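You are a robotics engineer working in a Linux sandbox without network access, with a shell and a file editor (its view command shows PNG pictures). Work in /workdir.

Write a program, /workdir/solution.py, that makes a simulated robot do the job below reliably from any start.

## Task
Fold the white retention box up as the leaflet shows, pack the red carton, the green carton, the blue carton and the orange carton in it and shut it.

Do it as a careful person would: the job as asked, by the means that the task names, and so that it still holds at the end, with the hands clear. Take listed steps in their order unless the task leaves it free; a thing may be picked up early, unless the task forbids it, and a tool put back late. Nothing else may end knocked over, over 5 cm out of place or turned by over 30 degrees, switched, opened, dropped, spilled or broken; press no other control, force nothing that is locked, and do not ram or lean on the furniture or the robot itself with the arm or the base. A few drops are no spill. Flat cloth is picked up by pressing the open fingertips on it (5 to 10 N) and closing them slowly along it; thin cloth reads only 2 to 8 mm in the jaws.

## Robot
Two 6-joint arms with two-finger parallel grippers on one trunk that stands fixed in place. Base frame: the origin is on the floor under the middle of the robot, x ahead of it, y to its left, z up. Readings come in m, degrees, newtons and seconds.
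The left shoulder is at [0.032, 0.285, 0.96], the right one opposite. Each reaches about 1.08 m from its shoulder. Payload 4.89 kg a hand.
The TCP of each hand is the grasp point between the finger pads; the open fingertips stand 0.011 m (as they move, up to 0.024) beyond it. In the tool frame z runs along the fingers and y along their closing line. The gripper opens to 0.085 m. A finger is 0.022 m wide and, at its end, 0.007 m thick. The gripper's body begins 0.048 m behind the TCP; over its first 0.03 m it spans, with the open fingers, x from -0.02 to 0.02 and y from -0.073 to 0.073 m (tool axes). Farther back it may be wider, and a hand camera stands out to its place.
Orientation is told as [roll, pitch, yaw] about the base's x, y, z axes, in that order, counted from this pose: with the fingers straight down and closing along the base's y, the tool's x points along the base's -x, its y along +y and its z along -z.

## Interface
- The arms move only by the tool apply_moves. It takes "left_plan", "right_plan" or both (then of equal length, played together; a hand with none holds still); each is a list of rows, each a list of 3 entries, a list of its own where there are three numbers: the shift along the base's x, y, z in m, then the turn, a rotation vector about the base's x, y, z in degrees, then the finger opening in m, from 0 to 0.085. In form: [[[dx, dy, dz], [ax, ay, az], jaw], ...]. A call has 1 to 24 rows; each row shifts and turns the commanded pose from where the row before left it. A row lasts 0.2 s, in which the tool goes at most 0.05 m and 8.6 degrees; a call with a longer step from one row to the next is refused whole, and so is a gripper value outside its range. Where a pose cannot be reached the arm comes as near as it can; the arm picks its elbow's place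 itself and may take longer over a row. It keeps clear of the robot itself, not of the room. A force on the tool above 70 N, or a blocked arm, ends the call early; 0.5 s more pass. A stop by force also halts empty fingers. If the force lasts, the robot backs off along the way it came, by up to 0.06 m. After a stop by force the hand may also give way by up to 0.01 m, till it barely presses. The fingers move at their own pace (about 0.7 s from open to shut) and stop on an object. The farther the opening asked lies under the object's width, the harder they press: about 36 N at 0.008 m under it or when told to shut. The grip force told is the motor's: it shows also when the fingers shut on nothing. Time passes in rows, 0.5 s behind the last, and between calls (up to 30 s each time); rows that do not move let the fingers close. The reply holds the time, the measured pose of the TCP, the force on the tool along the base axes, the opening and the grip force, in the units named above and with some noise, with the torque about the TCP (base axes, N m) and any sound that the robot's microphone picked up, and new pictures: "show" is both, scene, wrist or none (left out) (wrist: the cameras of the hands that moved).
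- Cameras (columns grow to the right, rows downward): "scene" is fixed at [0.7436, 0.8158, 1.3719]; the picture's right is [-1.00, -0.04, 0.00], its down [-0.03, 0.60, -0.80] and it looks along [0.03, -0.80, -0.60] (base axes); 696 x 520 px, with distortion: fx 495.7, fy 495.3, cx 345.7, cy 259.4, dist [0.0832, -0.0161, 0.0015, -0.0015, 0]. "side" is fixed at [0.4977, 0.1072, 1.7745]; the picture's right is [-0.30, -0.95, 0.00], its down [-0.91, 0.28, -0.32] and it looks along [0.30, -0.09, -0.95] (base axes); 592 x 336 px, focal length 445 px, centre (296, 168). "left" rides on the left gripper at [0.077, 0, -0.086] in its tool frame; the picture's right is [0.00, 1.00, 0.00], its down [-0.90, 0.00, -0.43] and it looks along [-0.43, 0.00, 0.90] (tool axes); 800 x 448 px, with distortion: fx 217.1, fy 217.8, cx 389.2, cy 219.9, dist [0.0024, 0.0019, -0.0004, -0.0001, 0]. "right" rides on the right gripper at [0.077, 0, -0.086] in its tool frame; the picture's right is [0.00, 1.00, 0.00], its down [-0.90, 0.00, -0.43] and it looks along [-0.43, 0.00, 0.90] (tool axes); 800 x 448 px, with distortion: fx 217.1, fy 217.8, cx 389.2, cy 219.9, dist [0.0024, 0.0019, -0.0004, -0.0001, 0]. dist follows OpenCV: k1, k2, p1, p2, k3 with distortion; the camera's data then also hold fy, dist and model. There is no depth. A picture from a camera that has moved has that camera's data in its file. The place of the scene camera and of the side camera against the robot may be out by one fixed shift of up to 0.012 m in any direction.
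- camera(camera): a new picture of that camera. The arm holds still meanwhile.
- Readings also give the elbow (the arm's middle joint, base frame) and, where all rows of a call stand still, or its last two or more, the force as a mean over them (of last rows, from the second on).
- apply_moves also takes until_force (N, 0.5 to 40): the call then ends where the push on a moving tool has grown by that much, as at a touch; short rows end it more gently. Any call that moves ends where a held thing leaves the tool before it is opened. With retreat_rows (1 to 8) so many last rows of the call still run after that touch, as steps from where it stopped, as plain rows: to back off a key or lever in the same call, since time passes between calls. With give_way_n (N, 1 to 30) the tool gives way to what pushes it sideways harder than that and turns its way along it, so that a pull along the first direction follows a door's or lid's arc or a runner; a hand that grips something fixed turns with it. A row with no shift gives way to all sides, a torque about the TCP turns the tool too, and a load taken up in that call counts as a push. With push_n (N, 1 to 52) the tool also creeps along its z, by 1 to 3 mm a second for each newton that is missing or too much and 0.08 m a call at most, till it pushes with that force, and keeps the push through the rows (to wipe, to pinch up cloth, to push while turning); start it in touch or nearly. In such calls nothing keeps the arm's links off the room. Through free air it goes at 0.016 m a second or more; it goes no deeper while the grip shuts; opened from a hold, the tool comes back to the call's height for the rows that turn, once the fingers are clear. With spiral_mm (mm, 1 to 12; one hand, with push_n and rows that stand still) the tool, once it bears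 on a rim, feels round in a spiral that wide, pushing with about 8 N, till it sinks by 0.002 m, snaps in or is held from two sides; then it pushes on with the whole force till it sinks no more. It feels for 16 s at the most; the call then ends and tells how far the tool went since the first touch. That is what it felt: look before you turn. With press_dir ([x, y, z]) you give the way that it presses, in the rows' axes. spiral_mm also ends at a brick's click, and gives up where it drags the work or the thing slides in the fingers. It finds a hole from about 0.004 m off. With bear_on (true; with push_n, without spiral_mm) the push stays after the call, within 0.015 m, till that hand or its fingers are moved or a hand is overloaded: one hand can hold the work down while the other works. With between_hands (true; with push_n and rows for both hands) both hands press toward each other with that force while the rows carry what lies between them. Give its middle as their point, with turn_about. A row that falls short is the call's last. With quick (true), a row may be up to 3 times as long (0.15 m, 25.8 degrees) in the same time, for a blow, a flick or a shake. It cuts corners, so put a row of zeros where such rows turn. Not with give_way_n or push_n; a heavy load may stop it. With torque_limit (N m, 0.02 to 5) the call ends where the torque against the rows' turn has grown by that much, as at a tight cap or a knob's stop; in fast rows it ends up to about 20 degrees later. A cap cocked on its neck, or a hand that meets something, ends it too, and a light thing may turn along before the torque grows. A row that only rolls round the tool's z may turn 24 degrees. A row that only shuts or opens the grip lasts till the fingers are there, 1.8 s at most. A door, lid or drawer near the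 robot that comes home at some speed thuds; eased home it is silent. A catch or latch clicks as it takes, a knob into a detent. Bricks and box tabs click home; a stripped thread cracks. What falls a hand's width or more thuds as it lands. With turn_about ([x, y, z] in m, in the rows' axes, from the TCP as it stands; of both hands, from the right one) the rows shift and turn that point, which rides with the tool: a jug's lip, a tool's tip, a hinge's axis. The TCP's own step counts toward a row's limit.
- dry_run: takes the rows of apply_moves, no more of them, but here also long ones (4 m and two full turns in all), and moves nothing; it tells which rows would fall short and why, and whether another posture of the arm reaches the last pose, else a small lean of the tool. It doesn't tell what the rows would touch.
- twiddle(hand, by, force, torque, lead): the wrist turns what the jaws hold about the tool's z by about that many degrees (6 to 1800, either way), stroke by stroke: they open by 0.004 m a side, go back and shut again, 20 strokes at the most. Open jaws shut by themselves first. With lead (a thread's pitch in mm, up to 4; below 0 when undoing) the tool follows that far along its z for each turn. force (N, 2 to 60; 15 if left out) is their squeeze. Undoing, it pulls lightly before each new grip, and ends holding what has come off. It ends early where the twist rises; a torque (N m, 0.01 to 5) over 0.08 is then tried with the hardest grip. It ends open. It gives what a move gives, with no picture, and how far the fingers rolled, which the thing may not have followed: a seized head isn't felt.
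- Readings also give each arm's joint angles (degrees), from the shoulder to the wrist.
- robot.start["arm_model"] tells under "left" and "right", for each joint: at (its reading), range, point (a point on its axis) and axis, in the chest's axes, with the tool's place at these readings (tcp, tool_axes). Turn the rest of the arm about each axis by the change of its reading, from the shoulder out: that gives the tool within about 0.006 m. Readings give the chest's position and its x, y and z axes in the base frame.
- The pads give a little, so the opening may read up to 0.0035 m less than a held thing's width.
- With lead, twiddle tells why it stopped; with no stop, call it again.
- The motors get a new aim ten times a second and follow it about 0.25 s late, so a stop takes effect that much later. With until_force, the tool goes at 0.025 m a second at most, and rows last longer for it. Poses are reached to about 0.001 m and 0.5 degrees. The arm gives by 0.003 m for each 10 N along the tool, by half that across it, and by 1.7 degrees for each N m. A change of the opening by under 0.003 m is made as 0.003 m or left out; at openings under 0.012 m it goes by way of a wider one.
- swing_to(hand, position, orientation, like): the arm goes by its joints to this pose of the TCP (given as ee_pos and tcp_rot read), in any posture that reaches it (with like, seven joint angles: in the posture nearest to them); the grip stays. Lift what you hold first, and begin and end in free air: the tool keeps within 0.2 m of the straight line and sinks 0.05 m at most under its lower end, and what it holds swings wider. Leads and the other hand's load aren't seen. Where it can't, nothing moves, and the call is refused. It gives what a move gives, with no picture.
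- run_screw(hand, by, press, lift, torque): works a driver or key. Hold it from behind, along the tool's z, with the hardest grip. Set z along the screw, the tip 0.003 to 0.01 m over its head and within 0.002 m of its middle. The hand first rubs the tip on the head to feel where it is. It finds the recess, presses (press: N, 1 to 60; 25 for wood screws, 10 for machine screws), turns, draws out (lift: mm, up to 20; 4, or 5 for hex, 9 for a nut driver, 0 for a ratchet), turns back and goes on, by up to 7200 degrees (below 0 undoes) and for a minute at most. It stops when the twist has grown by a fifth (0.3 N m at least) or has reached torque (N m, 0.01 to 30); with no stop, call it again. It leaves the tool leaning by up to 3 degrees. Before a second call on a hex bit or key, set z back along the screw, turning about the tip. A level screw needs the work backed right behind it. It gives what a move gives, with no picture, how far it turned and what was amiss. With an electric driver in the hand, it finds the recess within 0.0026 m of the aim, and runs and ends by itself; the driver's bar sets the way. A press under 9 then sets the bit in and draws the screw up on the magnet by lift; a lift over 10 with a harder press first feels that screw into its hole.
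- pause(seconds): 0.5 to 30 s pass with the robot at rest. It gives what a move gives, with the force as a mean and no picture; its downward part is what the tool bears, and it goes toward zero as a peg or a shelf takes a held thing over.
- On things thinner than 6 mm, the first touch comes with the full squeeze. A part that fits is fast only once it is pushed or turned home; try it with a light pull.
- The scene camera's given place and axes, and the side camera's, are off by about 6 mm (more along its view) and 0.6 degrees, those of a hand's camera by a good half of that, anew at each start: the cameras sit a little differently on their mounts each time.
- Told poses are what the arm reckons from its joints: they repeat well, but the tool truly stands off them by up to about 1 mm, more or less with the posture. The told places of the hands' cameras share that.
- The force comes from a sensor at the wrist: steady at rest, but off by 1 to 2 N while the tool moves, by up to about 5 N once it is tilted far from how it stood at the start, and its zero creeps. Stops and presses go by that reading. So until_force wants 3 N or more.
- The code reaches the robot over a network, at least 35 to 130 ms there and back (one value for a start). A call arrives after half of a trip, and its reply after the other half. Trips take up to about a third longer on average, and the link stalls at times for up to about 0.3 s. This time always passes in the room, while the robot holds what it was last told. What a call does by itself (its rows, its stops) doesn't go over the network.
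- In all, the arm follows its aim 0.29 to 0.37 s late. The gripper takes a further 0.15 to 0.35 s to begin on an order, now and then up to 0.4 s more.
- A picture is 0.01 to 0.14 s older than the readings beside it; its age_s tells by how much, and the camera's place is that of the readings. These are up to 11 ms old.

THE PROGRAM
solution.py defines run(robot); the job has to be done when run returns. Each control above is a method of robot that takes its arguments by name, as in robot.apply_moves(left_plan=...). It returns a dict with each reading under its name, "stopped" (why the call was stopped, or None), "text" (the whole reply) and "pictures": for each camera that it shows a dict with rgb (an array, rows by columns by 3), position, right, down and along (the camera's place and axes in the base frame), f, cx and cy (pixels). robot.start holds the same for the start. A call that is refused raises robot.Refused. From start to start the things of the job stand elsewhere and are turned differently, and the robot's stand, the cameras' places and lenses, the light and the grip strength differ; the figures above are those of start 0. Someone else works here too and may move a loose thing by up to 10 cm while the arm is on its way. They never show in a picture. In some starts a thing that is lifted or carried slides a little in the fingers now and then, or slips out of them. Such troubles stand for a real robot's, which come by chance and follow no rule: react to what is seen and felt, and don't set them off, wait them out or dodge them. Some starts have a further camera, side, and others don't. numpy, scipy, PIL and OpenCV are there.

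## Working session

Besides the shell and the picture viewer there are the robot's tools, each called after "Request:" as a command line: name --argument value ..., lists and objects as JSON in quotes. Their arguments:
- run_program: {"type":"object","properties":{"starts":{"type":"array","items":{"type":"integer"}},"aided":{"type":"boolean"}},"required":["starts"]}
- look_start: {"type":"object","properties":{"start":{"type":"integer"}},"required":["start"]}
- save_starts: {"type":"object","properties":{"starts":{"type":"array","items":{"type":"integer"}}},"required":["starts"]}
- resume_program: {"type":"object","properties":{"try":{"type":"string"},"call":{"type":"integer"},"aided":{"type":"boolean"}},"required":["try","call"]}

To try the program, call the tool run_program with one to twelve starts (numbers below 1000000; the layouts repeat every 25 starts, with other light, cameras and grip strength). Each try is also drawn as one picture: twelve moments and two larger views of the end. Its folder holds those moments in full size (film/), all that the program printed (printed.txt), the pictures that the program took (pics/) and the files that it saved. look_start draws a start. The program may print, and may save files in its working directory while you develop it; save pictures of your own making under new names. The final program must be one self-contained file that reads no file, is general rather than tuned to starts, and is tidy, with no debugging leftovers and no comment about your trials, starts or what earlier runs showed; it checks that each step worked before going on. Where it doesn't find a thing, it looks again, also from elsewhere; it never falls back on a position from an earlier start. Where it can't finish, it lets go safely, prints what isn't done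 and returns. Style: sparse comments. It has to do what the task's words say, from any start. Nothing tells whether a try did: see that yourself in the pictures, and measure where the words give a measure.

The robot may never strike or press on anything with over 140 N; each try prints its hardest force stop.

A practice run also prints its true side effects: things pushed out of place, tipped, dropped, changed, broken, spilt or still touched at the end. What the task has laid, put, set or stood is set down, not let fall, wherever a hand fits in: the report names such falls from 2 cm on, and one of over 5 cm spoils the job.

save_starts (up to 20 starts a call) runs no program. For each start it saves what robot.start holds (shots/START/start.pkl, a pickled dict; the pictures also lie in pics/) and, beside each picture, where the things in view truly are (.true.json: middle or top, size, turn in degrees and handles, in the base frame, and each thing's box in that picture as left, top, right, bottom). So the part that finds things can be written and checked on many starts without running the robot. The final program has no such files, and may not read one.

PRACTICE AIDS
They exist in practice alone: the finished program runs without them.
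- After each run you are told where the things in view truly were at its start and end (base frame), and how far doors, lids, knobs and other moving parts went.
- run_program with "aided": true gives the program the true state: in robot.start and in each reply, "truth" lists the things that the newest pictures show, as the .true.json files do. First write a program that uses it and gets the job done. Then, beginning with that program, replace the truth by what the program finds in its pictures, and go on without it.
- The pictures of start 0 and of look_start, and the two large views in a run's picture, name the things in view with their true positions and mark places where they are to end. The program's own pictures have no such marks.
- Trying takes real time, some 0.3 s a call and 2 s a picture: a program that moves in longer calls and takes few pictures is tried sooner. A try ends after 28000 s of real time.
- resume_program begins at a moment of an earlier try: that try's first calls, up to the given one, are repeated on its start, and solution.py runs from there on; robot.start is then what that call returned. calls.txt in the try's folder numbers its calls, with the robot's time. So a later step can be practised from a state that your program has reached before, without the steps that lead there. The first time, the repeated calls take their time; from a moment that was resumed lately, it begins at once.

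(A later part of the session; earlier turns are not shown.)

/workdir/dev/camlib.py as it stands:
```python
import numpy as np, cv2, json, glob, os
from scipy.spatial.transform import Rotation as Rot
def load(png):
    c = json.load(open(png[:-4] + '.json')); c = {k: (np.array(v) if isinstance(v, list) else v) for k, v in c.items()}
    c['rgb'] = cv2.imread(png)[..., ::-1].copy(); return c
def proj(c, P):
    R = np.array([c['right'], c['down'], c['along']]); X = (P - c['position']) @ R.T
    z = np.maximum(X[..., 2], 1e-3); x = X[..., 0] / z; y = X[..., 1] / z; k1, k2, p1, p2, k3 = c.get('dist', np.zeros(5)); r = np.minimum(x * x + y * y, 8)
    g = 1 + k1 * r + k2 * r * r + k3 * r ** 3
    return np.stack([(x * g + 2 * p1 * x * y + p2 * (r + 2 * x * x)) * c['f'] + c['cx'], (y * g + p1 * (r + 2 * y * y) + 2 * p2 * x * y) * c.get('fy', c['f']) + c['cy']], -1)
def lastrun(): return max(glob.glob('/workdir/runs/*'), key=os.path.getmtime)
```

```bash
cd /workdir/dev; cat rep.py
```

```text
"""My own rough stand-in for the robot and the blank, for checking motion geometry offline."""
import numpy as np, mujoco, cv2, sys, os
from scipy.spatial.transform import Rotation as Rot
from scipy.spatial import ConvexHull
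import kin
R0 = np.diag([-1., 1., -1.]); T = 0.003; ZT = 0.74
def mir(P): return [(-x, y) for x, y in P]
def flip(P): return [(x, -y) for x, y in P]
def rect(x0, x1, y0, y1): return [(x0, y0), (x1, y0), (x1, y1), (x0, y1)]
EAR = [(94.5, 73.2), (142.5, 73.2), (142.5, 112.5), (132.5, 132.4), (94.5, 132.4)]
WING = [(87, 136), (95.8, 138), (104.7, 143.7), (113.3, 153), (121.5, 165.3), (129.4, 181), (131.7, 190), (131.7, 248.5), (87, 266)]
PAN = {'base': (None, None, None, rect(-91.4, 91.4, -76.5, 76.5), 0),
       'right side': ('base', (91.4, 0), (0, -1), rect(91.4, 144.4, -73.2, 73.2), 146), 'left side': ('base', (-91.4, 0), (0, 1), rect(-144.4, -91.4, -73.2, 73.2), 146),
       'right back ear': ('right side', (118, 73.2), (1, 0), EAR, 48), 'left back ear': ('left side', (-118, 73.2), (1, 0), mir(EAR), 48),
       'right front ear': ('right side', (118, -73.2), (-1, 0), flip(EAR), 48), 'left front ear': ('left side', (-118, -73.2), (-1, 0), mir(flip(EAR)), 48),
       'front wall': ('base', (0, -76.5), (-1, 0), rect(-92, 92, -129.6, -76.5), 183), 'wall top': ('front wall', (0, -129.6), (-1, 0), rect(-88.5, 88.5, -136.4, -129.6), 177),
       'inner wall': ('wall top', (0, -136.4), (-1, 0), [(-88.3, -136.4), (88.3, -136.4), (85.5, -186.6), (-85.5, -186.6)], 176),
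       'back wall': ('base', (0, 76.5), (1, 0), rect(-91.4, 91.4, 76.5, 129.7), 183), 'lid': ('back wall', (0, 129.7), (1, 0), rect(-87, 87, 129.7, 272.7), 174),
       'right lid wing': ('lid', (87, 201), (0, -1), WING, 130), 'left lid wing': ('lid', (-87, 201), (0, 1), mir(WING), 130),
       'lid flap': ('lid', (0, 272.7), (1, 0), [(-82.5, 272.7), (82.5, 272.7), (70.7, 317.5), (-70.7, 317.5)], 165)}
COL = {'red': (.7, .1, .08), 'green': (.05, .45, .2), 'blue': (.08, .15, .6), 'orange': (.85, .35, .05)}
def s(v): return ' '.join('%.6g' % x for x in np.ravel(v))
class Refused(Exception): pass
class Sim:
    Refused = Refused
    def __init__(S, box=(0.749, -0.095, -2), cartons=None, edge=0.58, ela=16, ty=1.62, mu=0.6, mut=0.5, lock=True, hands=None, pics=False):
        S.ela = np.radians(ela); S.lock = lock; S.pics = pics; A = []; X = []; S.nm = 0
        def mesh(V): S.nm += 1; A.append(f'<mesh name="m{S.nm}" vertex="{s(V)}"/>'); return f'type="mesh" mesh="m{S.nm}"'
        def panel(n, o):
            par, pv, ax, P, L = PAN[n]; pv = np.array(pv or (0, 0)) / 1000; P = np.array(P) / 1000 - pv
            g = f'<geom name="{n}" {mesh([(x, y, z) for x, y in P for z in (-T / 2, T / 2)])} density="150" rgba=".85 .84 .8 1" friction="{mut}" contype="1" conaffinity="7"/>'
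            kids = ''.join(panel(k, pv) for k in PAN if PAN[k][0] == n)
            if par is None: return f'<body name="{n}" pos="{box[0]} {box[1]} {ZT + T / 2}" euler="0 0 {box[2]}"><freejoint name="base"/>{g}{kids}</body>'
            return f'<body name="{n}" pos="{s(pv - o)} 0"><joint name="{n}" axis="{s(ax)} 0" stiffness="{ty * L / 1000 / S.ela}" damping="{L * 3e-5}" armature="3e-5" range="-60 175"/>{g}{kids}</body>'
        def bar(a, b, w, t):
            a, b = np.array(a), np.array(b); d = (b - a) / np.linalg.norm(b - a) * t / 2; n = np.array([-d[1], d[0]])
            return mesh([(x, *p) for p in (a + n, a - n, b + n, b - n, a - d * .8, b + d * .8) for x in (-w, w)])
        EQ = []; AC = []; hands = hands or {'left': (0.54, 0.2, 1.04), 'right': (0.56, -0.3, 1.03)}
        for h, ct, ca in (('left', 2, 5), ('right', 4, 3)):
            G = f'rgba=".1 .1 .1 1" contype="{ct}" conaffinity="{ca}" friction="{mu}" priority="1"'; F = ''
            for k in (1, -1):
                F += f'''<body pos="0 {k * .0132} -.0775" gravcomp="1"><joint name="{h}{k}a" axis="{k} 0 0" armature="2e-3" damping=".3"/><geom name="{h} link{k}" {bar((0, 0), (k * .037, .044), .0195, .011)} {G} mass=".03"/>
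<body pos="0 {k * .037} .044" gravcomp="1"><joint name="{h}{k}b" axis="{-k} 0 0" armature="1e-3"/><geom name="{h} pad{k}" type="box" size=".011 .0035 .01875" pos="0 {-k * .0042} .0258" {G.replace('.1 .1 .1', '.25 .25 .25')} mass=".03"/>
<geom name="{h} foll{k}" {mesh([(x, k * y, z) for x in (-.0075, .0075) for y, z in ((-.004, -.005), (-.004, .03), (.001, .03), (.005, .008), (.023, -.003), (.02, -.012))])} {G} mass=".02"/></body></body>
<body pos="0 {k * .0306} -.0835" gravcomp="1"><joint name="{h}{k}c" axis="{k} 0 0" armature="1e-3"/><geom name="{h} drv{k}" {bar((0, 0), (k * .0315, -.0038), .0075, .011)} {G} mass=".01"/><geom name="{h} cpl{k}" {bar((k * .0315, -.0038), (k * .0376, .0435), .0135, .011)} {G} mass=".02"/></body>'''
                EQ += [f'<joint joint1="{h}{k}{j}" joint2="{h}1a" solref=".003 1" solimp=".99 .999 .001"/>' for j in 'abc' if (k, j) != (1, 'a')]
            p = s(hands[h])
            X.append(f'''<body name="{h}m" mocap="true" pos="{p}" quat="0 0 1 0"/><body name="{h}" pos="{p}" quat="0 0 1 0" gravcomp="1"><freejoint name="{h}"/><inertial pos="0 0 0" mass="2" diaginertia=".02 .02 .02"/>
<geom name="{h} body" type="cylinder" size=".0375 .028" pos="0 0 -.112" {G}/><geom name="{h} palm" type="box" size=".02 .03 .011" pos="0 0 -.075" {G}/><geom name="{h} wrist" type="cylinder" size=".041 .07" pos="0 0 -.21" {G}/>
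<geom name="{h} cam" type="box" size=".014 .018 .014" pos=".084 0 -.101" euler="0 -25 0" {G}/><geom name="{h} stalk" type="box" size=".025 .005 .004" pos=".055 0 -.12" {G}/>{F}</body>''')
            EQ.append(f'<weld body1="{h}m" body2="{h}" solref="-250 -12" solimp=".9 .9 .001" torquescale="1"/>')
            AC.append(f'<position name="{h}" joint="{h}1a" kp="120" forcerange="-4 4"/>')
        for j in ('front wall', 'wall top', 'inner wall'): EQ.append(f'<joint name="lock {j}" joint1="{j}" polycoef="1.5708 0 0 0 0" active="false" solref=".004 1" solimp=".99 .999 .001"/>')
        cartons = cartons or {'red': (0.802, 0.389, -116), 'green': (0.9, 0.381, 128), 'blue': (0.67, -0.389, -167), 'orange': (0.922, -0.333, 96)}
        for n, c in cartons.items(): X.append(f'<body name="{n}" pos="{c[0]} {c[1]} {ZT + .0105}" euler="0 0 {c[2]}"><freejoint/><geom name="{n}" type="box" size=".033 .018 .0105" mass=".02" rgba="{s(COL[n])} 1" friction="{mut}" contype="1" conaffinity="7"/></body>')
        B = panel('base', None)
        xml = f'''<mujoco><compiler angle="degree"/><option timestep="0.001" cone="elliptic" impratio="10" integrator="implicitfast"/><default><geom solref=".003 1" solimp=".99 .998 .001"/></default><asset>{''.join(A)}</asset><worldbody>
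<geom name="table" type="box" size=".4 1 .02" pos="{edge + .4} 0 {ZT - .02}" rgba=".36 .38 .38 1" friction="{mut}" contype="1" conaffinity="7"/>{B}{''.join(X)}</worldbody>
<contact><exclude body1="front wall" body2="inner wall"/></contact><equality>{''.join(EQ)}</equality><actuator>{''.join(AC)}</actuator></mujoco>'''
        m = S.m = mujoco.MjModel.from_xml_string(xml); d = S.d = mujoco.MjData(m); mujoco.mj_forward(m, d)
        S.names = list(PAN)[1:]; S.ja = np.array([m.joint(n).qposadr[0] for n in S.names]); S.cartons = cartons
        S.H = ('left', 'right'); S.aim = {h: S.pose(h) for h in S.H}; S.lag = {h: S.pose(h) for h in S.H}; S.jaw = {h: .085 for h in S.H}; S.jw = dict(S.jaw); S.bear = {h: None for h in S.H}
        S.own = np.array([0 if m.geom(g).name.startswith('left ') and m.geom(g).name not in PAN else 1 if m.geom(g).name.startswith('right ') and m.geom(g).name not in PAN else -1 for g in range(m.ngeom)])
        S.F = np.zeros((2, 3)); S.touch = {}; S.locked = False; S.frames = []; S.every = None; S.minq = {}; S.faces = None; S.calls = 0; S.fmax = 0; S.sound = None
        S.run(0.2); S.start = S.read(None, 'both')
    def pose(S, h): b = S.d.body(h); return b.xpos.copy(), b.xmat.reshape(3, 3).copy()
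    def width(S, h): return max(0., 2 * (.0055 + .0575 * np.sin(np.radians(40.06) - S.d.joint(h + '1a').qpos[0])))
    def run(S, t):
        m, d = S.m, S.d; f6 = np.zeros(6)
        for _ in range(round(t / .01)):
            for i, h in enumerate(S.H):
                p, R = S.aim[h]
                if S.bear[h] is not None:
                    n, F = S.bear[h]; p = p + n * np.clip((F + S.F[i] @ n) * .002, -.02, .02) * .01; S.aim[h] = (p, R)
                q, Q = S.lag[h]; q = q + (p - q) * .09; Q = Rot.from_rotvec(Rot.from_matrix(R @ Q.T).as_rotvec() * .09).as_matrix() @ Q if abs(R - Q).max() > 1e-5 else Q; S.lag[h] = (q, Q)
                d.mocap_pos[i] = q; mujoco.mju_mat2Quat(d.mocap_quat[i], Q.ravel())
                S.jw[h] += np.clip(S.jaw[h] - S.jw[h], -.0012, .0012); w = S.jw[h] - (0.004 if S.jw[h] < .0005 else 0); d.ctrl[i] = np.radians(40.06) - np.arcsin((w / 2 - .0055) / .0575)
            for _ in range(5):
                mujoco.mj_step(m, d, 2); q = d.qpos[S.ja]; m.qpos_spring[S.ja] = np.clip(m.qpos_spring[S.ja], q - S.ela, q + S.ela)
            if S.lock and not S.locked and (abs(np.degrees(q[6:9]) - 90) < 12).all() and abs(np.degrees(q[6:9]).sum() - 270) < 9:
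                S.locked = True; d.eq_active[-3:] = 1; S.sound = 'a click'
            F = np.zeros((2, 3))
            for c in range(d.ncon):
                k = d.contact[c]; a, b = S.own[k.geom1], S.own[k.geom2]
                if a < 0 and b < 0: continue
                mujoco.mj_contactForce(m, d, c, f6); f = k.frame.reshape(3, 3).T @ f6[:3]
                if a >= 0: F[a] -= f
                if b >= 0: F[b] += f
                n = (m.geom(k.geom1).name, m.geom(k.geom2).name)
                if f6[0] > .2 and not any('pad' in x for x in n): S.touch[n] = max(S.touch.get(n, 0), round(f6[0], 1))
            S.F += (F - S.F) * .4; S.fmax = max(S.fmax, np.linalg.norm(S.F, axis=1).max())
            if S.every and round(d.time * 100) % round(S.every * 100) == 0: S.frames.append((d.time, d.geom_xpos.copy(), d.geom_xmat.copy()))
    def clear(S, poses):
        C = {}
        for h in S.H:
            p, R = poses[h]; q = kin.ik(h, p, R)
            if q is None or (q < kin.LO).any() or (q > kin.HI).any(): return -1, f'{h} joints {q}'
            P = kin.fk(h, q, True)[2]; L = lambda a, b, r: [(*(a + (b - a) * t), r) for t in np.linspace(0, 1, 6)]
            up = P[6] - R[:, 2] * .05; w1 = P[5] + (P[5] - P[6]) * .5; w0 = P[4] + (P[4] - P[5]) * .4
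            C[h] = np.array(L(P[1], P[2], .06) + L(P[3], P[4], .045) + L(w0, P[5], .043) + L(w1, P[6], .043) + L(up, p - R[:, 2] * .1, .043) + L(p - R[:, 2] * .06, p, .02) + [(*(p + R @ v), r) for v, r in (([.08, 0, -.1], .027), ([0, .045, -.06], .024), ([0, -.045, -.06], .024))])
            low = (C[h][:30, 2] - C[h][:30, 3] - ZT)[C[h][:30, 0] > .52]
            if len(low) and low.min() < .01: return -1, f'{h} arm at the table'
            S.minq[h] = min(S.minq.get(h, 99), q[2])
        a, b = C['left'], C['right']
        return (np.linalg.norm(a[:, None, :3] - b[None, :, :3], axis=2) - a[:, None, 3] - b[None, :, 3]).min(), 'arms meet'
    def apply_moves(S, left_plan=None, right_plan=None, show=None, until_force=None, push_n=None, press_dir=None, bear_on=False, **kw):
        plans = {h: p for h, p in zip(S.H, (left_plan, right_plan)) if p}; stop = None; extra = {}; S.calls += 1
        n = len(next(iter(plans.values())))
        if not 1 <= n <= 24 or any(len(p) != n or any(np.linalg.norm(r[0]) > .05 or np.linalg.norm(r[1]) > (24 if np.linalg.norm(np.cross(r[1], S.pose(h)[1][:, 2])) < .3 else 8.6) or not 0 <= r[2] <= .085 for r in p) for h, p in plans.items()): raise Refused('rows')
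        for h in S.H:
            if h in plans: S.bear[h] = None
            if S.bear[h] is None: S.aim[h] = S.pose(h)
        F0 = S.F.copy()
        if push_n:
            for h in plans: S.bear[h] = (np.array(press_dir, float) / np.linalg.norm(press_dir) if press_dir is not None else S.aim[h][1][:, 2].copy(), push_n)
            for _ in range(60):
                if all(-S.F[S.H.index(h)] @ S.bear[h][0] > push_n * .8 for h in plans): break
                S.run(.05)
        for i in range(n):
            nxt = {h: (S.aim[h][0] + plans[h][i][0], Rot.from_rotvec(np.radians(plans[h][i][1])).as_matrix() @ S.aim[h][1]) if h in plans else S.aim[h] for h in S.H}
            c, why = S.clear(nxt); S.gap = min(getattr(S, 'gap', 1), c)
            if c < 0.005: extra[next(iter(plans)) + ' hand out of reach, approached as far as the arm can'] = f'row {i + 1} {why} {c:.3f}'; break
            k = max([10] + [int(np.linalg.norm(p[i][0]) / .025 / .02) for p in plans.values() if until_force])
            for h in plans: S.jaw[h] = plans[h][i][2]
            for _ in range(k):
                for h in plans: S.aim[h] = (S.aim[h][0] + np.array(plans[h][i][0]) / k, Rot.from_rotvec(np.radians(plans[h][i][1]) / k).as_matrix() @ S.aim[h][1])
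                S.run(.02)
                for h in plans:
                    j = S.H.index(h)
                    if np.linalg.norm(S.F[j]) > 70: stop = f'stopped in row {i + 1} ({h} hand): the force on the tool passed its limit'
                    if until_force and np.linalg.norm(S.F[j] - F0[j]) > until_force: stop = f'stopped in row {i + 1} ({h} hand): the force on the tool changed by as much as was asked'
                if stop: break
            if stop:
                for h in plans: S.aim[h] = S.lag[h] = S.pose(h)
                break
            if all(not np.any(p[i][0]) and not np.any(p[i][1]) for p in plans.values()):
                for _ in range(16):
                    if all(abs(S.jaw[h] - S.jw[h]) < 1e-6 for h in plans): break
                    S.run(.1)
        S.run(.6)
        if not bear_on:
            for h in plans: S.bear[h] = None
        o = S.read(stop, show, plans); o.update(extra); S.run(.15); return o
    def pause(S, seconds): S.run(seconds); return S.read(None)
    def camera(S, camera): o = S.read(None); o['pictures'] = {camera: S.picture(camera)} if S.pics else {camera: None}; return o
    def picture(S, c):
        if c in S.H:
            p, R = S.pose(c); o = dict(position=p + R @ [.077, 0, -.086], right=R[:, 1], down=R @ [-.9023, 0, -.4311], along=R @ [-.4311, 0, .9023], f=217.1, cx=389.2, cy=219.9); size = (800, 448)
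        else: o = look([.7436, .8158, 1.3719], [.77, 0, .75], 495., (696, 520)) if c == 'scene' else look([.5, .1, 1.77], [.8, 0, .74], 445., (592, 336)); size = (696, 520) if c == 'scene' else (592, 336)
        o['rgb'] = S.render(o, size, skip=(c + ' cam', c + ' stalk')); o['age_s'] = .03; return o
    def read(S, stop, show=None, moved=('left', 'right')):
        o = {'stopped': stop, 'text': '', 'time_s': round(S.d.time, 1), 'pictures': {}}
        if S.sound: o['sound'] = S.sound; S.sound = None
        for i, h in enumerate(S.H):
            p, R = S.pose(h); q = kin.ik(h, p, R)
            o.update({h + '_ee_pos': p.round(4).tolist(), h + '_tcp_rot': Rot.from_matrix(R @ R0).as_euler('xyz', degrees=True).round(2).tolist(), h + '_contact_force': S.F[i].round(1).tolist(), h + '_ft_torque': [0, 0, 0], h + '_width': round(S.width(h), 4), h + '_finger_force': 0., h + '_joint angles': np.insert(q if q is not None else np.zeros(6), 2, 0).tolist()})
        if show and S.pics:
            for c in ([] if show == 'scene' else list(moved)) + ([] if show == 'wrist' else ['scene']): o['pictures'][c] = S.picture(c)
        def thing(n, b):
            b = S.d.body(b); R = b.xmat.reshape(3, 3); return dict(name=n, centre=b.xpos.round(4).tolist(), yaw=round(np.degrees(np.arctan2(R[1, 0], R[0, 0])), 1), tilt=round(np.degrees(np.arccos(min(1, R[2, 2])))))
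        o['truth'] = [thing('white retention box', 'base')] + [thing(n + ' carton', n) for n in S.cartons] + [dict(name='white retention box ' + n, now=round(np.degrees(S.d.qpos[a]), 1)) for n, a in zip(S.names, S.ja)]
        return o
    def render(S, c, size, state=None, skip=()):
        m = S.m
        if S.faces is None:
            S.faces = []
                z = m.geom_size[g]; t = m.geom_type[g]
                if t == 7: a = m.mesh_vertadr[m.geom_dataid[g]]; V = m.mesh_vert[a:a + m.mesh_vertnum[m.geom_dataid[g]]].astype(float)
                elif t == 6: V = np.array([(x, y, w) for x in (-1, 1) for y in (-1, 1) for w in (-1, 1)]) * z
                else: V = np.array([(z[0] * np.cos(a), z[0] * np.sin(a), w * z[1]) for a in np.arange(12) * np.pi / 6 for w in (-1, 1)])
                for e in np.unique(ConvexHull(V).equations.round(3), axis=0):
                    P = V[abs(V @ e[:3] + e[3] - (V @ e[:3] + e[3]).max()) < 3e-4]
                    if len(P) < 3: continue
                    u = P[0] - P.mean(0); v = np.cross(e[:3], u); S.faces.append((g, P[np.argsort(np.arctan2((P - P.mean(0)) @ v, (P - P.mean(0)) @ u))], e[:3]))
        xp, xm = state or (S.d.geom_xpos, S.d.geom_xmat); W, H = size; img = np.full((H, W, 3), 150, np.uint8); zb = np.zeros((H, W), np.float32); C = np.array([c['right'], c['down'], c['along']])
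        for g, P, n in S.faces:
            if m.geom(g).name in skip: continue
            R = xm[g].reshape(3, 3); X = (P @ R.T + xp[g] - c['position']) @ C.T; nw = R @ n; nc = C @ nw; d0 = nc @ X[0]
            if d0 >= -1e-6 or X[:, 2].max() < .02: continue
            if X[:, 2].min() < .02:
                Y = []
                for a, b in zip(X, np.roll(X, -1, 0)):
                    if a[2] >= .02: Y.append(a)
                    if (a[2] >= .02) != (b[2] >= .02): Y.append(a + (b - a) * (.02 - a[2]) / (b[2] - a[2]))
                X = np.array(Y)
            uv = X[:, :2] / X[:, 2:] * c['f'] + [c['cx'], c['cy']]; a = np.clip(uv.min(0).astype(int) - 1, 0, size); b = np.clip(uv.max(0).astype(int) + 2, 0, size)
            if (b <= a).any(): continue
            u, v = np.arange(a[0], b[0], dtype='f4')[None], np.arange(a[1], b[1], dtype='f4')[:, None]; k = np.ones((b[1] - a[1], b[0] - a[0]), bool)
            for p, q in zip(uv, np.roll(uv, -1, 0)): k &= (q[0] - p[0]) * (v - p[1]) - (q[1] - p[1]) * (u - p[0]) <= 0
            iz = (nc[0] * (u - c['cx']) / c['f'] + nc[1] * (v - c['cy']) / c['f'] + nc[2]) / d0; Z = zb[a[1]:b[1], a[0]:b[0]]; k &= iz > Z; Z[k] = iz[k]
            col = m.geom_rgba[g, :3] * (.62 + .3 * nw @ [.45, .25, .85]); img[a[1]:b[1], a[0]:b[0]][k] = np.clip(col * 255 + (25 * nw @ [.3, .6, .7] + 15 if S.own[g] >= 0 else 0), 0, 255)
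        return img
    def film(S, path, eye, at, times, cols=4, size=(480, 360), f=520):
        ims = []
        for t in times:
            tt, xp, xm = min(S.frames, key=lambda a: abs(a[0] - t)); im = S.render(look(eye, at, f, size), size, (xp, xm)); cv2.putText(im, '%.1f' % tt, (4, 16), 0, .5, (255, 255, 0)); ims.append(im)
        while len(ims) % cols: ims.append(ims[0] * 0)
        cv2.imwrite(path, np.vstack([np.hstack(ims[i:i + cols]) for i in range(0, len(ims), cols)])[..., ::-1])
def look(eye, at, f, size):
    z = np.subtract(at, eye); z /= np.linalg.norm(z); x = np.cross(z, [0, 0, 1]); x /= np.linalg.norm(x)
    return dict(position=np.array(eye, float), right=x, down=np.cross(z, x), along=z, f=f, cx=size[0] / 2, cy=size[1] / 2)
def play(files, **kw):
    S = Sim(**kw); S.every = 0.2; ns = {}; exec(compile(''.join(open(f).read() for f in files), 'prog', 'exec'), ns); S.ns = ns
    return S, ns
```

View /workdir/start0/pics/000_scene.png

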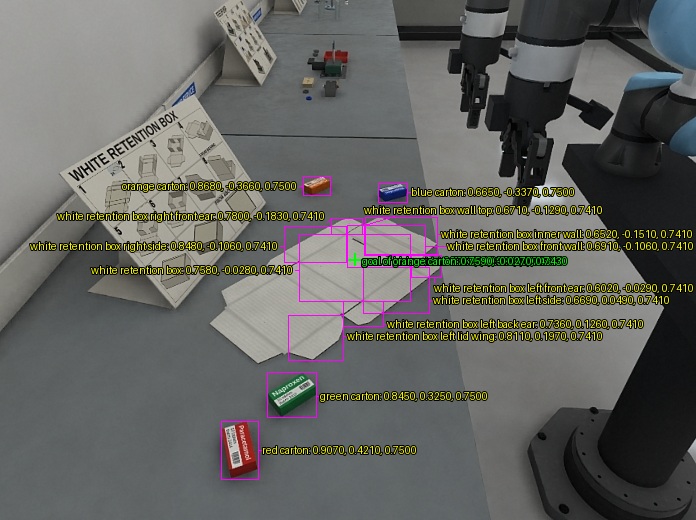

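View /workdir/tmp/a.png

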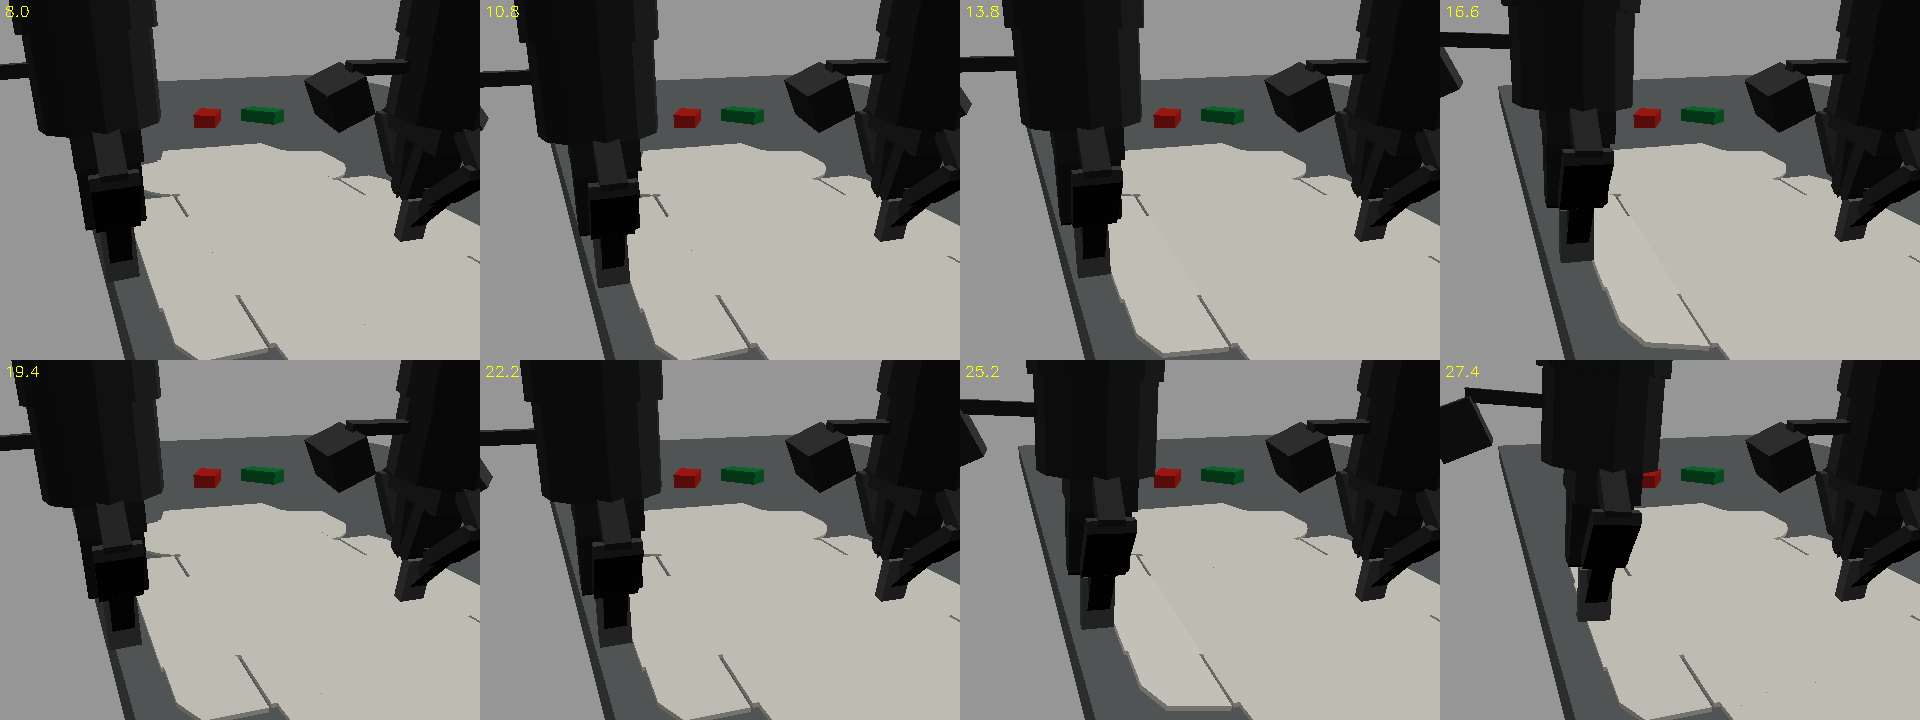

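```bash
cd /workdir; ls runs/011_start19 runs/011_start19/pics runs/010_start19/pics; cat runs/010_start19/log.txt; cat dev/log.txt; cat dev/fitgeo.py; cat dev/e6.py
```

```text
runs/010_start19/pics:
000_left.json
000_left.png
000_right.json
000_right.png
000_scene.json
000_scene.png
000_side.json
000_side.png
018_left.json
018_left.png
037_left.json
037_left.png

runs/011_start19:
calls.txt
film
film.png
pics
printed.txt
solution.py

runs/011_start19/pics:
000_left.json
000_left.png
000_right.json
000_right.png
000_scene.json
000_scene.png
000_side.json
000_side.png
001_left.json
001_left.png
001_right.json
001_right.png
002_right.json
002_right.png
003_right.json
003_right.png
005_right.json
005_right.png
006_right.json
006_right.png
009_left.json
009_left.png
009_right.json
009_right.png
010_left.json
010_left.png
012_left.json
012_left.png
013_left.json
013_left.png
014_left.json
014_left.png
hold t=6.3 | l e[-0.4 -0.3  1.5] F[-0.5  0.5  0.5] | r e[ 0.3 -0.3 -7.6] F[-10.9  -2.2  34.9]  box [0.749, -0.095, 0.741] -2.0 0
STOP stopped in row 1 (left hand): the force on the tool changed by as much as w []
table t=9.6 | l e[0. 0. 0.] F[ 0.1 -0.2  2. ] | r e[ 0.6 -0.2 -7.6] F[-10.1  -2.   35.2]  box [0.749, -0.095, 0.741] -2.0 0
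[0.004 0.    0.   ] t=10.5 [-0.1572 -0.0298 -0.0004] [-1.   0.3  1.2] [-9.9 -1.9 35. ]  box [0.749, -0.095, 0.741] -2.0 0
[0 0 0] t=11.9 [-0.1531 -0.0299 -0.0004] [-10.8   2.1   2.6] [-2.7 -1.6 33.3]  box [0.751, -0.095, 0.741] -2.0 0
[0.001  0.     0.0074] t=13.7 [-0.1515 -0.0299  0.0049] [-11.6   1.9  -0.8] [ 0.  -0.1 34.4] LS=5.6 box [0.752, -0.095, 0.741] -2.0 0
[0.0016 0.     0.0054] t=15.5 [-0.1506 -0.0296  0.0105] [-12.3   1.7  -1.2] [ 0.9  0.  34.2] LS=11.8 box [0.752, -0.095, 0.741] -2.0 0
[0.0021 0.     0.0053] t=17.2 [-0.1488 -0.0297  0.0161] [-13.3   1.2  -0.4] [ 1.7  0.2 33.9] LS=18.0 box [0.753, -0.095, 0.741] -2.0 0
[0.0027 0.     0.0051] t=19.0 [-0.1466 -0.0298  0.0218] [-10.8   1.3   0.3] [ 2.1 -0.2 33.9] LS=24.7 box [0.753, -0.095, 0.741] -2.0 0
[0.0032 0.     0.0049] t=20.9 [-0.1438 -0.0298  0.0269] [-11.2   1.6   1.7] [ 2.7  0.1 33.8] LS=31.0 box [0.753, -0.095, 0.741] -2.0 0
[0.0048 0.     0.006 ] t=22.6 [-0.1387 -0.0299  0.0339] [-10.3   1.8   3.6] [ 2.6  0.  33.8] LS=40.4 box [0.753, -0.095, 0.741] -2.0 0
(-0.125, 0.03) t=24.7 [-0.1258 -0.0303  0.0463] [-21.9   8.1  34.6] [ 5.7 -0.5 33.6] LS=62.9 box [0.753, -0.095, 0.741] -2.0 0
(-0.115, 0.035) t=26.7 [-0.1051 -0.0301  0.0515] [-7.8  9.5 60.3] [ 5.6 -0.9 35.1] LS=86.5 box [0.753, -0.095, 0.741] -1.0 0
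  note ['stops so far: 1, the hardest at 90 N']
STOP stopped in row 2 (left hand): the force on the tool passed its limit at 90  []
released t=27.7 [-0.1058 -0.0305  0.052 ] [0.8 0.7 0.6] [-1.3  1.   4.5] LS=71.4 box [0.754, -0.095, 0.741] -1.0 0
  note ['stops so far: 1, the hardest at 90 N']
(-0.103, 0.035) t=29.7 [-0.1022 -0.0302  0.0325] [-0.6  0.7  0. ] [-2.4  0.   5.8] LS=43.2 box [0.755, -0.095, 0.741] -1.0 0
  note ['stops so far: 1, the hardest at 90 N']
released t=31.3 [-0.1501 -0.0299  0.0131] [0.9 0.4 1.6] [-1.8  0.   6. ] LS=12.7 box [0.755, -0.095, 0.741] -1.0 0
  note ['stops so far: 1, the hardest at 90 N']
(-0.085, 0.035) t=34.2 [-0.0855 -0.0306  0.0337] [-1.   1.  -0.9] [-2.1  0.1  5.8] LS=29.2 box [0.755, -0.095, 0.741] -1.0 0
  note ['stops so far: 1, the hardest at 90 N']
released t=36.1 [-0.1498 -0.0302  0.0135] [0.4 1.1 0.9] [-1.6  0.1  5.7] LS=12.9 box [0.755, -0.095, 0.741] -1.0 0
  note ['left hand out of reach, approached as far as the arm can: row 8 (row 8: the arm would meet the other arm; short by 0.004 m and 0.0 degrees)', 'stops so far: 1, the hardest at 90 N']
STOP None ['left hand out of reach, approached as far as the arm can: row 8 (row 8: the arm would meet the other arm; short by 0.004 m and 0.0 degrees)']
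(-0.07, 0.028) t=39.4 [-0.0749 -0.0295  0.0278] [-0.7  0.6 -0.1] [-1.4  0.2  5.6] LS=28.2 box [0.755, -0.095, 0.741] -1.0 0
  note ['stops so far: 1, the hardest at 90 N']
released t=42.1 [-0.1493 -0.0301  0.0123] [-0.7 -0.2  0.8] [-1.5  0.6  5.7] LS=11.7 box [0.755, -0.095, 0.741] -1.0 0
  note ['left hand out of reach, approached as far as the arm can: row 8 (row 8: the arm would meet the other arm; short by 0.004 m and 0.0 degrees)', 'stops so far: 1, the hardest at 90 N']
STOP None ['left hand out of reach, approached as far as the arm can: row 8 (row 8: the arm would meet the other arm; short by 0.004 m and 0.0 degrees)']
(-0.062, 0.018) t=45.5 [-0.0736 -0.0293  0.0235] [-0.1  0.9 -0.4] [-1.4  0.2  5.6] LS=26.6 box [0.755, -0.095, 0.741] -1.0 0
  note ['stops so far: 1, the hardest at 90 N']
released t=47.2 [-0.1503 -0.0304  0.0128] [0.4 0.8 0.9] [-0.8  0.5  5.6] LS=12.3 box [0.755, -0.095, 0.741] -1.0 0
  note ['left hand out of reach, approached as far as the arm can: row 8 (row 8: the arm would meet the other arm; short by 0.011 m and 0.0 degrees)', 'stops so far: 1, the hardest at 90 N']
STOP None ['left hand out of reach, approached as far as the arm can: row 8 (row 8: the arm would meet the other arm; short by 0.011 m and 0.0 degrees)']
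(-0.06, 0.01) t=49.6 [-0.0762 -0.0297  0.0227] [-0.2  0.3  0. ] [-0.9  0.5  5.5] LS=26.3 box [0.755, -0.095, 0.741] -1.0 0
  note ['stops so far: 1, the hardest at 90 N']
released t=51.4 [-0.1501 -0.0307  0.0128] [1.2 0.4 0.8] [-0.6  0.6  5.3] LS=12.2 box [0.755, -0.095, 0.741] -1.0 0
 t=51.4 | l e[-0.  -0.6  0.8] F[1.2 0.4 0.8] | r e[ 5.5 -0.7 -6.7] F[-0.6  0.6  5.3] LS=12.1 box [0.755, -0.095, 0.741] -1.0 0
pause t=57.1 | l e[-0.3 -0.4  0.7] F[0.4 0.6 0.5] | r e[ 5.6 -0.5 -7. ] F[-0.9  0.3  5.6] LS=12.1 box [0.755, -0.095, 0.741] -1.0 0
pause t=62.7 | l e[-0.3 -0.4  0.7] F[0.7 0.5 0.5] | r e[ 5.6 -0.5 -7. ] F[-0.9  0.5  5.6] LS=12.2 box [0.755, -0.095, 0.741] -1.0 0
hold t=7.0 | l e[-0.1 -0.   0. ] F[0. 0. 0.] | r e[ 0.  -0.2 -4.9] F[ 0.4 -0.9 33.8]  box [0.749, -0.095, 0.7417] -2.0 0
STOP stopped in row 1 (left hand): the force on the tool changed by as much as w []
table t=9.1 | l e[0. 0. 0.] F[ 0. -0.  0.] | r e[ 0.1 -0.2 -4.9] F[ 0.3 -1.4 35.5]  box [0.749, -0.0951, 0.7417] -2.0 0
[0.004 0.    0.   ] t=10.0 [-0.1581 -0.0299 -0.0003] [-0.4  0.1  1. ] [ 1.  -1.4 36.7]  box [0.749, -0.0951, 0.7416] -2.0 0
[0 0 0] t=11.8 [-0.1549 -0.0299 -0.0002] [-13.8   0.5   0.3] [ 1.7 -1.  33.4]  box [0.7494, -0.0951, 0.7417] -2.0 0
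[0.001  0.     0.0074] t=13.5 [-0.1545 -0.03    0.0071] [-14.1   0.4  -0.4] [ 2.6 -1.9 38.4] LS=7.1 box [0.7496, -0.0951, 0.7416] -2.0 0
[0.0016 0.     0.0054] t=15.3 [-0.1535 -0.0299  0.0125] [-14.1   1.   -0.4] [ 3.7 -0.1 30. ] LS=11.9 box [0.7497, -0.0952, 0.7416] -2.0 0
[0.0021 0.     0.0053] t=17.0 [-0.1468 -0.0299  0.0178] [-0.  0.  0.] [ 3.9 -0.6 33.1]  box [0.7499, -0.0952, 0.7417] -2.0 0
STOP stopped in row 1 (left hand): the force on the tool changed by as much as w []
table t=19.1 | l e[0. 0. 0.] F[-0. -0.  0.] | r e[ 0.4 -0.1 -4.9] F[ 1.7 -0.7 35.4]  box [0.7498, -0.0952, 0.7417] -1.9 0
[0.004 0.    0.   ] t=20.1 [-0.1572 -0.03   -0.0003] [-0.3  0.   1. ] [ 2.5 -1.3 38.3]  box [0.7498, -0.0952, 0.7416] -1.9 0
[0 0 0] t=21.9 [-0.1537 -0.03   -0.0003] [-19.5   0.9  -0.3] [ 4.2 -0.9 33.7]  box [0.7506, -0.0952, 0.7416] -2.0 0
[0.001  0.     0.0074] t=23.6 [-0.1531 -0.0299  0.0071] [-20.2   0.6   0.3] [ 5.5 -3.  41.1] LS=7.4 box [0.751, -0.0953, 0.7416] -2.0 0
[0.0016 0.     0.0054] t=25.4 [-0.1519 -0.0299  0.0128] [-17.9   0.6   0.3] [ 4.9  0.2 29.6] LS=12.6 box [0.7513, -0.0953, 0.7417] -2.0 0
[0.0021 0.     0.0053] t=26.5 [-0.1509 -0.03    0.0165] [-18.6   0.4   0.8] [ 5.5 -1.2 34.3] LS=15.8 box [0.7515, -0.0953, 0.7416] -2.0 0
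[0.0027 0.     0.0051] t=27.3 [-0.1427 -0.03    0.0165] [-0. -0. -0.] [ 4.9 -1.1 34.6]  box [0.7515, -0.0953, 0.7417] -2.0 0
from camlib import *
from scipy.optimize import least_squares
from scipy.ndimage import map_coordinates
np.set_printoptions(precision=2,suppress=True,linewidth=200)
d='/workdir/runs/011_start19'; fs=sorted(f for f in glob.glob(d+'/pics/*.png') if '/000' not in f and '001_left' not in f and '009_right' not in f)
C=[load(f) for f in fs]; H=[0 if 'left' in f else 1 for f in fs]
G=[cv2.GaussianBlur(c['rgb'].astype('f4').mean(2),(0,0),0.7) for c in C]
# half outline, counter-clockwise for +X half
V=np.array([(0,-184.5),(33,-184.5),(35,-187.5),(63,-187.5),(65,-184.5),(84.5,-184.5),(88,-129.6),(91.4,-129.6),(91.4,-80),
 (93.5,-74),(93.5,-132),(130,-132),(143,-108),(143,-73.2),(144.5,-73.2),(144.5,73.2),(143,73.2),(143,108),(130,132),(93.5,132),(93.5,74),(91.4,80),(91.4,129.7),(87,129.7),(87,134),(96,135.5),(105,141),(113,151),(120,164),(125,178),(127,195),(127,250),(87,266.5),(87,272.7),(82,272.7),(70,316.7),(0,316.7),
 (31,-72),(31,-67.5),(66,-67.5),(66,-72)],float)
E=[(i,i+1) for i in range(36) if i not in (8,20)]+[(37,38),(38,39),(39,40),(40,37)]
def cam(c,m):
    c=dict(c); R=np.array([c['right'],c['down'],c['along']]); c['position']=c['position']+m[:3]/1000@R
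    R=Rot.from_rotvec(np.radians(m[3:])).as_matrix()@R; c['right'],c['down'],c['along']=R; return c
def world(p,Q):
    a=np.radians(p[2]); B=np.array([[np.cos(a),-np.sin(a)],[np.sin(a),np.cos(a)]]); return np.c_[(Q@B.T+p[:2])/1000,np.full(len(Q),0.743)]
x=np.r_[749,-95,-1.85,np.zeros(12),np.zeros(V.size)]
I,J,T,S=[],[],[],[]
for i,j in E:
    L=np.linalg.norm(V[i]-V[j]); n=max(1,int(L/2))
    for t in (np.arange(n)+.5)/n:
        if min(t,1-t)*L>0.9:
            for s in (1,-1): I.append(i);J.append(j);T.append(t);S.append(s)
I,J,T,S=map(np.array,(I,J,T,S))
def pts(x,dt=0):
    W=V+x[15:].reshape(-1,2); Q=W[I]*(1-T-dt)[:,None]+W[J]*(T+dt)[:,None]; Q[:,0]*=S; return world(x,Q)
for it,rng in enumerate((12,8,5,3,3,2,2)):
    obs=[]
    for c,h,g in zip(C,H,G):
        cc=cam(c,x[3+6*h:9+6*h]); u=proj(cc,pts(x)); t=proj(cc,pts(x,0.01))-u; t/=np.linalg.norm(t,axis=1)[:,None]+1e-12
        n=np.c_[-t[:,1],t[:,0]]*S[:,None]
        k=np.arange(-rng-2,rng+2.01,0.25); P=u[:,None]+n[:,None]*k[None,:,None]
        v=map_coordinates(g,[P[...,1],P[...,0]],order=1); gr=v[:,:-8]-v[:,8:]; gr=gr[:,4:-4]
        if it==0 and c is C[0]: print('sign',np.mean(gr.max(1)),np.mean((-gr).max(1)))
        a=np.clip(gr.argmax(1),1,gr.shape[1]-2); r=np.arange(len(a)); m=gr[r,a]
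        off=k[8:-8][a]+0.125*(gr[r,a-1]-gr[r,a+1])/np.minimum(gr[r,a-1]-2*m+gr[r,a+1],-1e-6)
        ok=(m>15)&(u[:,0]>15)&(u[:,0]<785)&(u[:,1]>15)&(u[:,1]<250)&(abs(off)<rng-0.3)&(v.max(1)>110)
        obs.append((ok,u+n*off[:,None],n))
    free=15 if it<3 else len(x)
    def res(y):
        z=x.copy(); z[:free]=y; P=pts(z); out=[]
        for c,h,(ok,u,n) in zip(C,H,obs): out.append(((proj(cam(c,z[3+6*h:9+6*h]),P[ok])-u[ok])*n[ok]).sum(1))
        return np.r_[np.concatenate(out),z[15:]*0.3,z[3:15]*0.05]
    r=least_squares(res,x[:free],loss='soft_l1',f_scale=0.4,max_nfev=12); x[:free]=r.x
    print(it,[o[0].sum() for o in obs],np.median(abs(r.fun)),x[:15])
W=V+x[15:].reshape(-1,2); print([tuple(np.round(w,1).tolist()) for w in W])
k=2; im=cv2.resize(C[k+1]['rgb'],None,fx=2,fy=2); k=3
for u in proj(cam(C[k],x[3+6*H[k]:9+6*H[k]]),pts(x)): cv2.circle(im,(round(u[0]*2+.5),round(u[1]*2+.5)),1,(255,0,0),-1)
cv2.imwrite('../tmp/a.png',im[:700,300:1400,::-1])
def run(robot):
    b = Bot(robot)
    c, yaw = b.box(); B = Rz(yaw); c[2] = 0.74
    def W(x, y, z, R, j): 
        R = B @ R; return (c + B @ np.array([x, y, z]) - R[:, 2] * ext(j), R, j)
    b.go(left=[([0.55, 0.5, 1.05], None, 0.085)], right=[W(0.06, -0.14, 0.02, rpy(0, 0, 0), 0.085)], show='wrist')
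    b.go(right=[W(-0.02, -0.14, 0.015, rpy(0, 0, 0), 0.085)], show='wrist')
    b.go(right=[W(0.02, 0.0, 0.1, rpy(0, 0, 0), 0.085)], show='wrist')
    b.go(right=[W(-0.04, -0.04, 0.12, rpy(0, 0, 90), 0.085)], show='wrist')
    b.go(right=[W(-0.0, -0.02, 0.02, rpy(0, 0, 90), 0.085)], show='wrist')
    b.go(right=[W(-0.04, -0.04, 0.12, rpy(0, 0, 0), 0.085)])
    b.go(right=[([0.5, -0.5, 1.05], None, 0.085)], left=[W(0.06, 0.2, 0.1, rpy(0, 0, 0), 0.085)], show='wrist')
    b.go(left=[W(-0.0, 0.22, 0.015, rpy(0, 0, 0), 0.085)], show='wrist')
    b.go(left=[W(-0.03, 0.1, 0.015, rpy(0, 0, 0), 0.085)], show='wrist')
    b.go(left=[W(-0.0, 0.1, 0.12, rpy(0, 0, -90), 0.085)], show='wrist')
    b.go(left=[W(-0.1, 0.1, 0.12, rpy(0, -20, 0), 0.0)], still=3, show='wrist')
```

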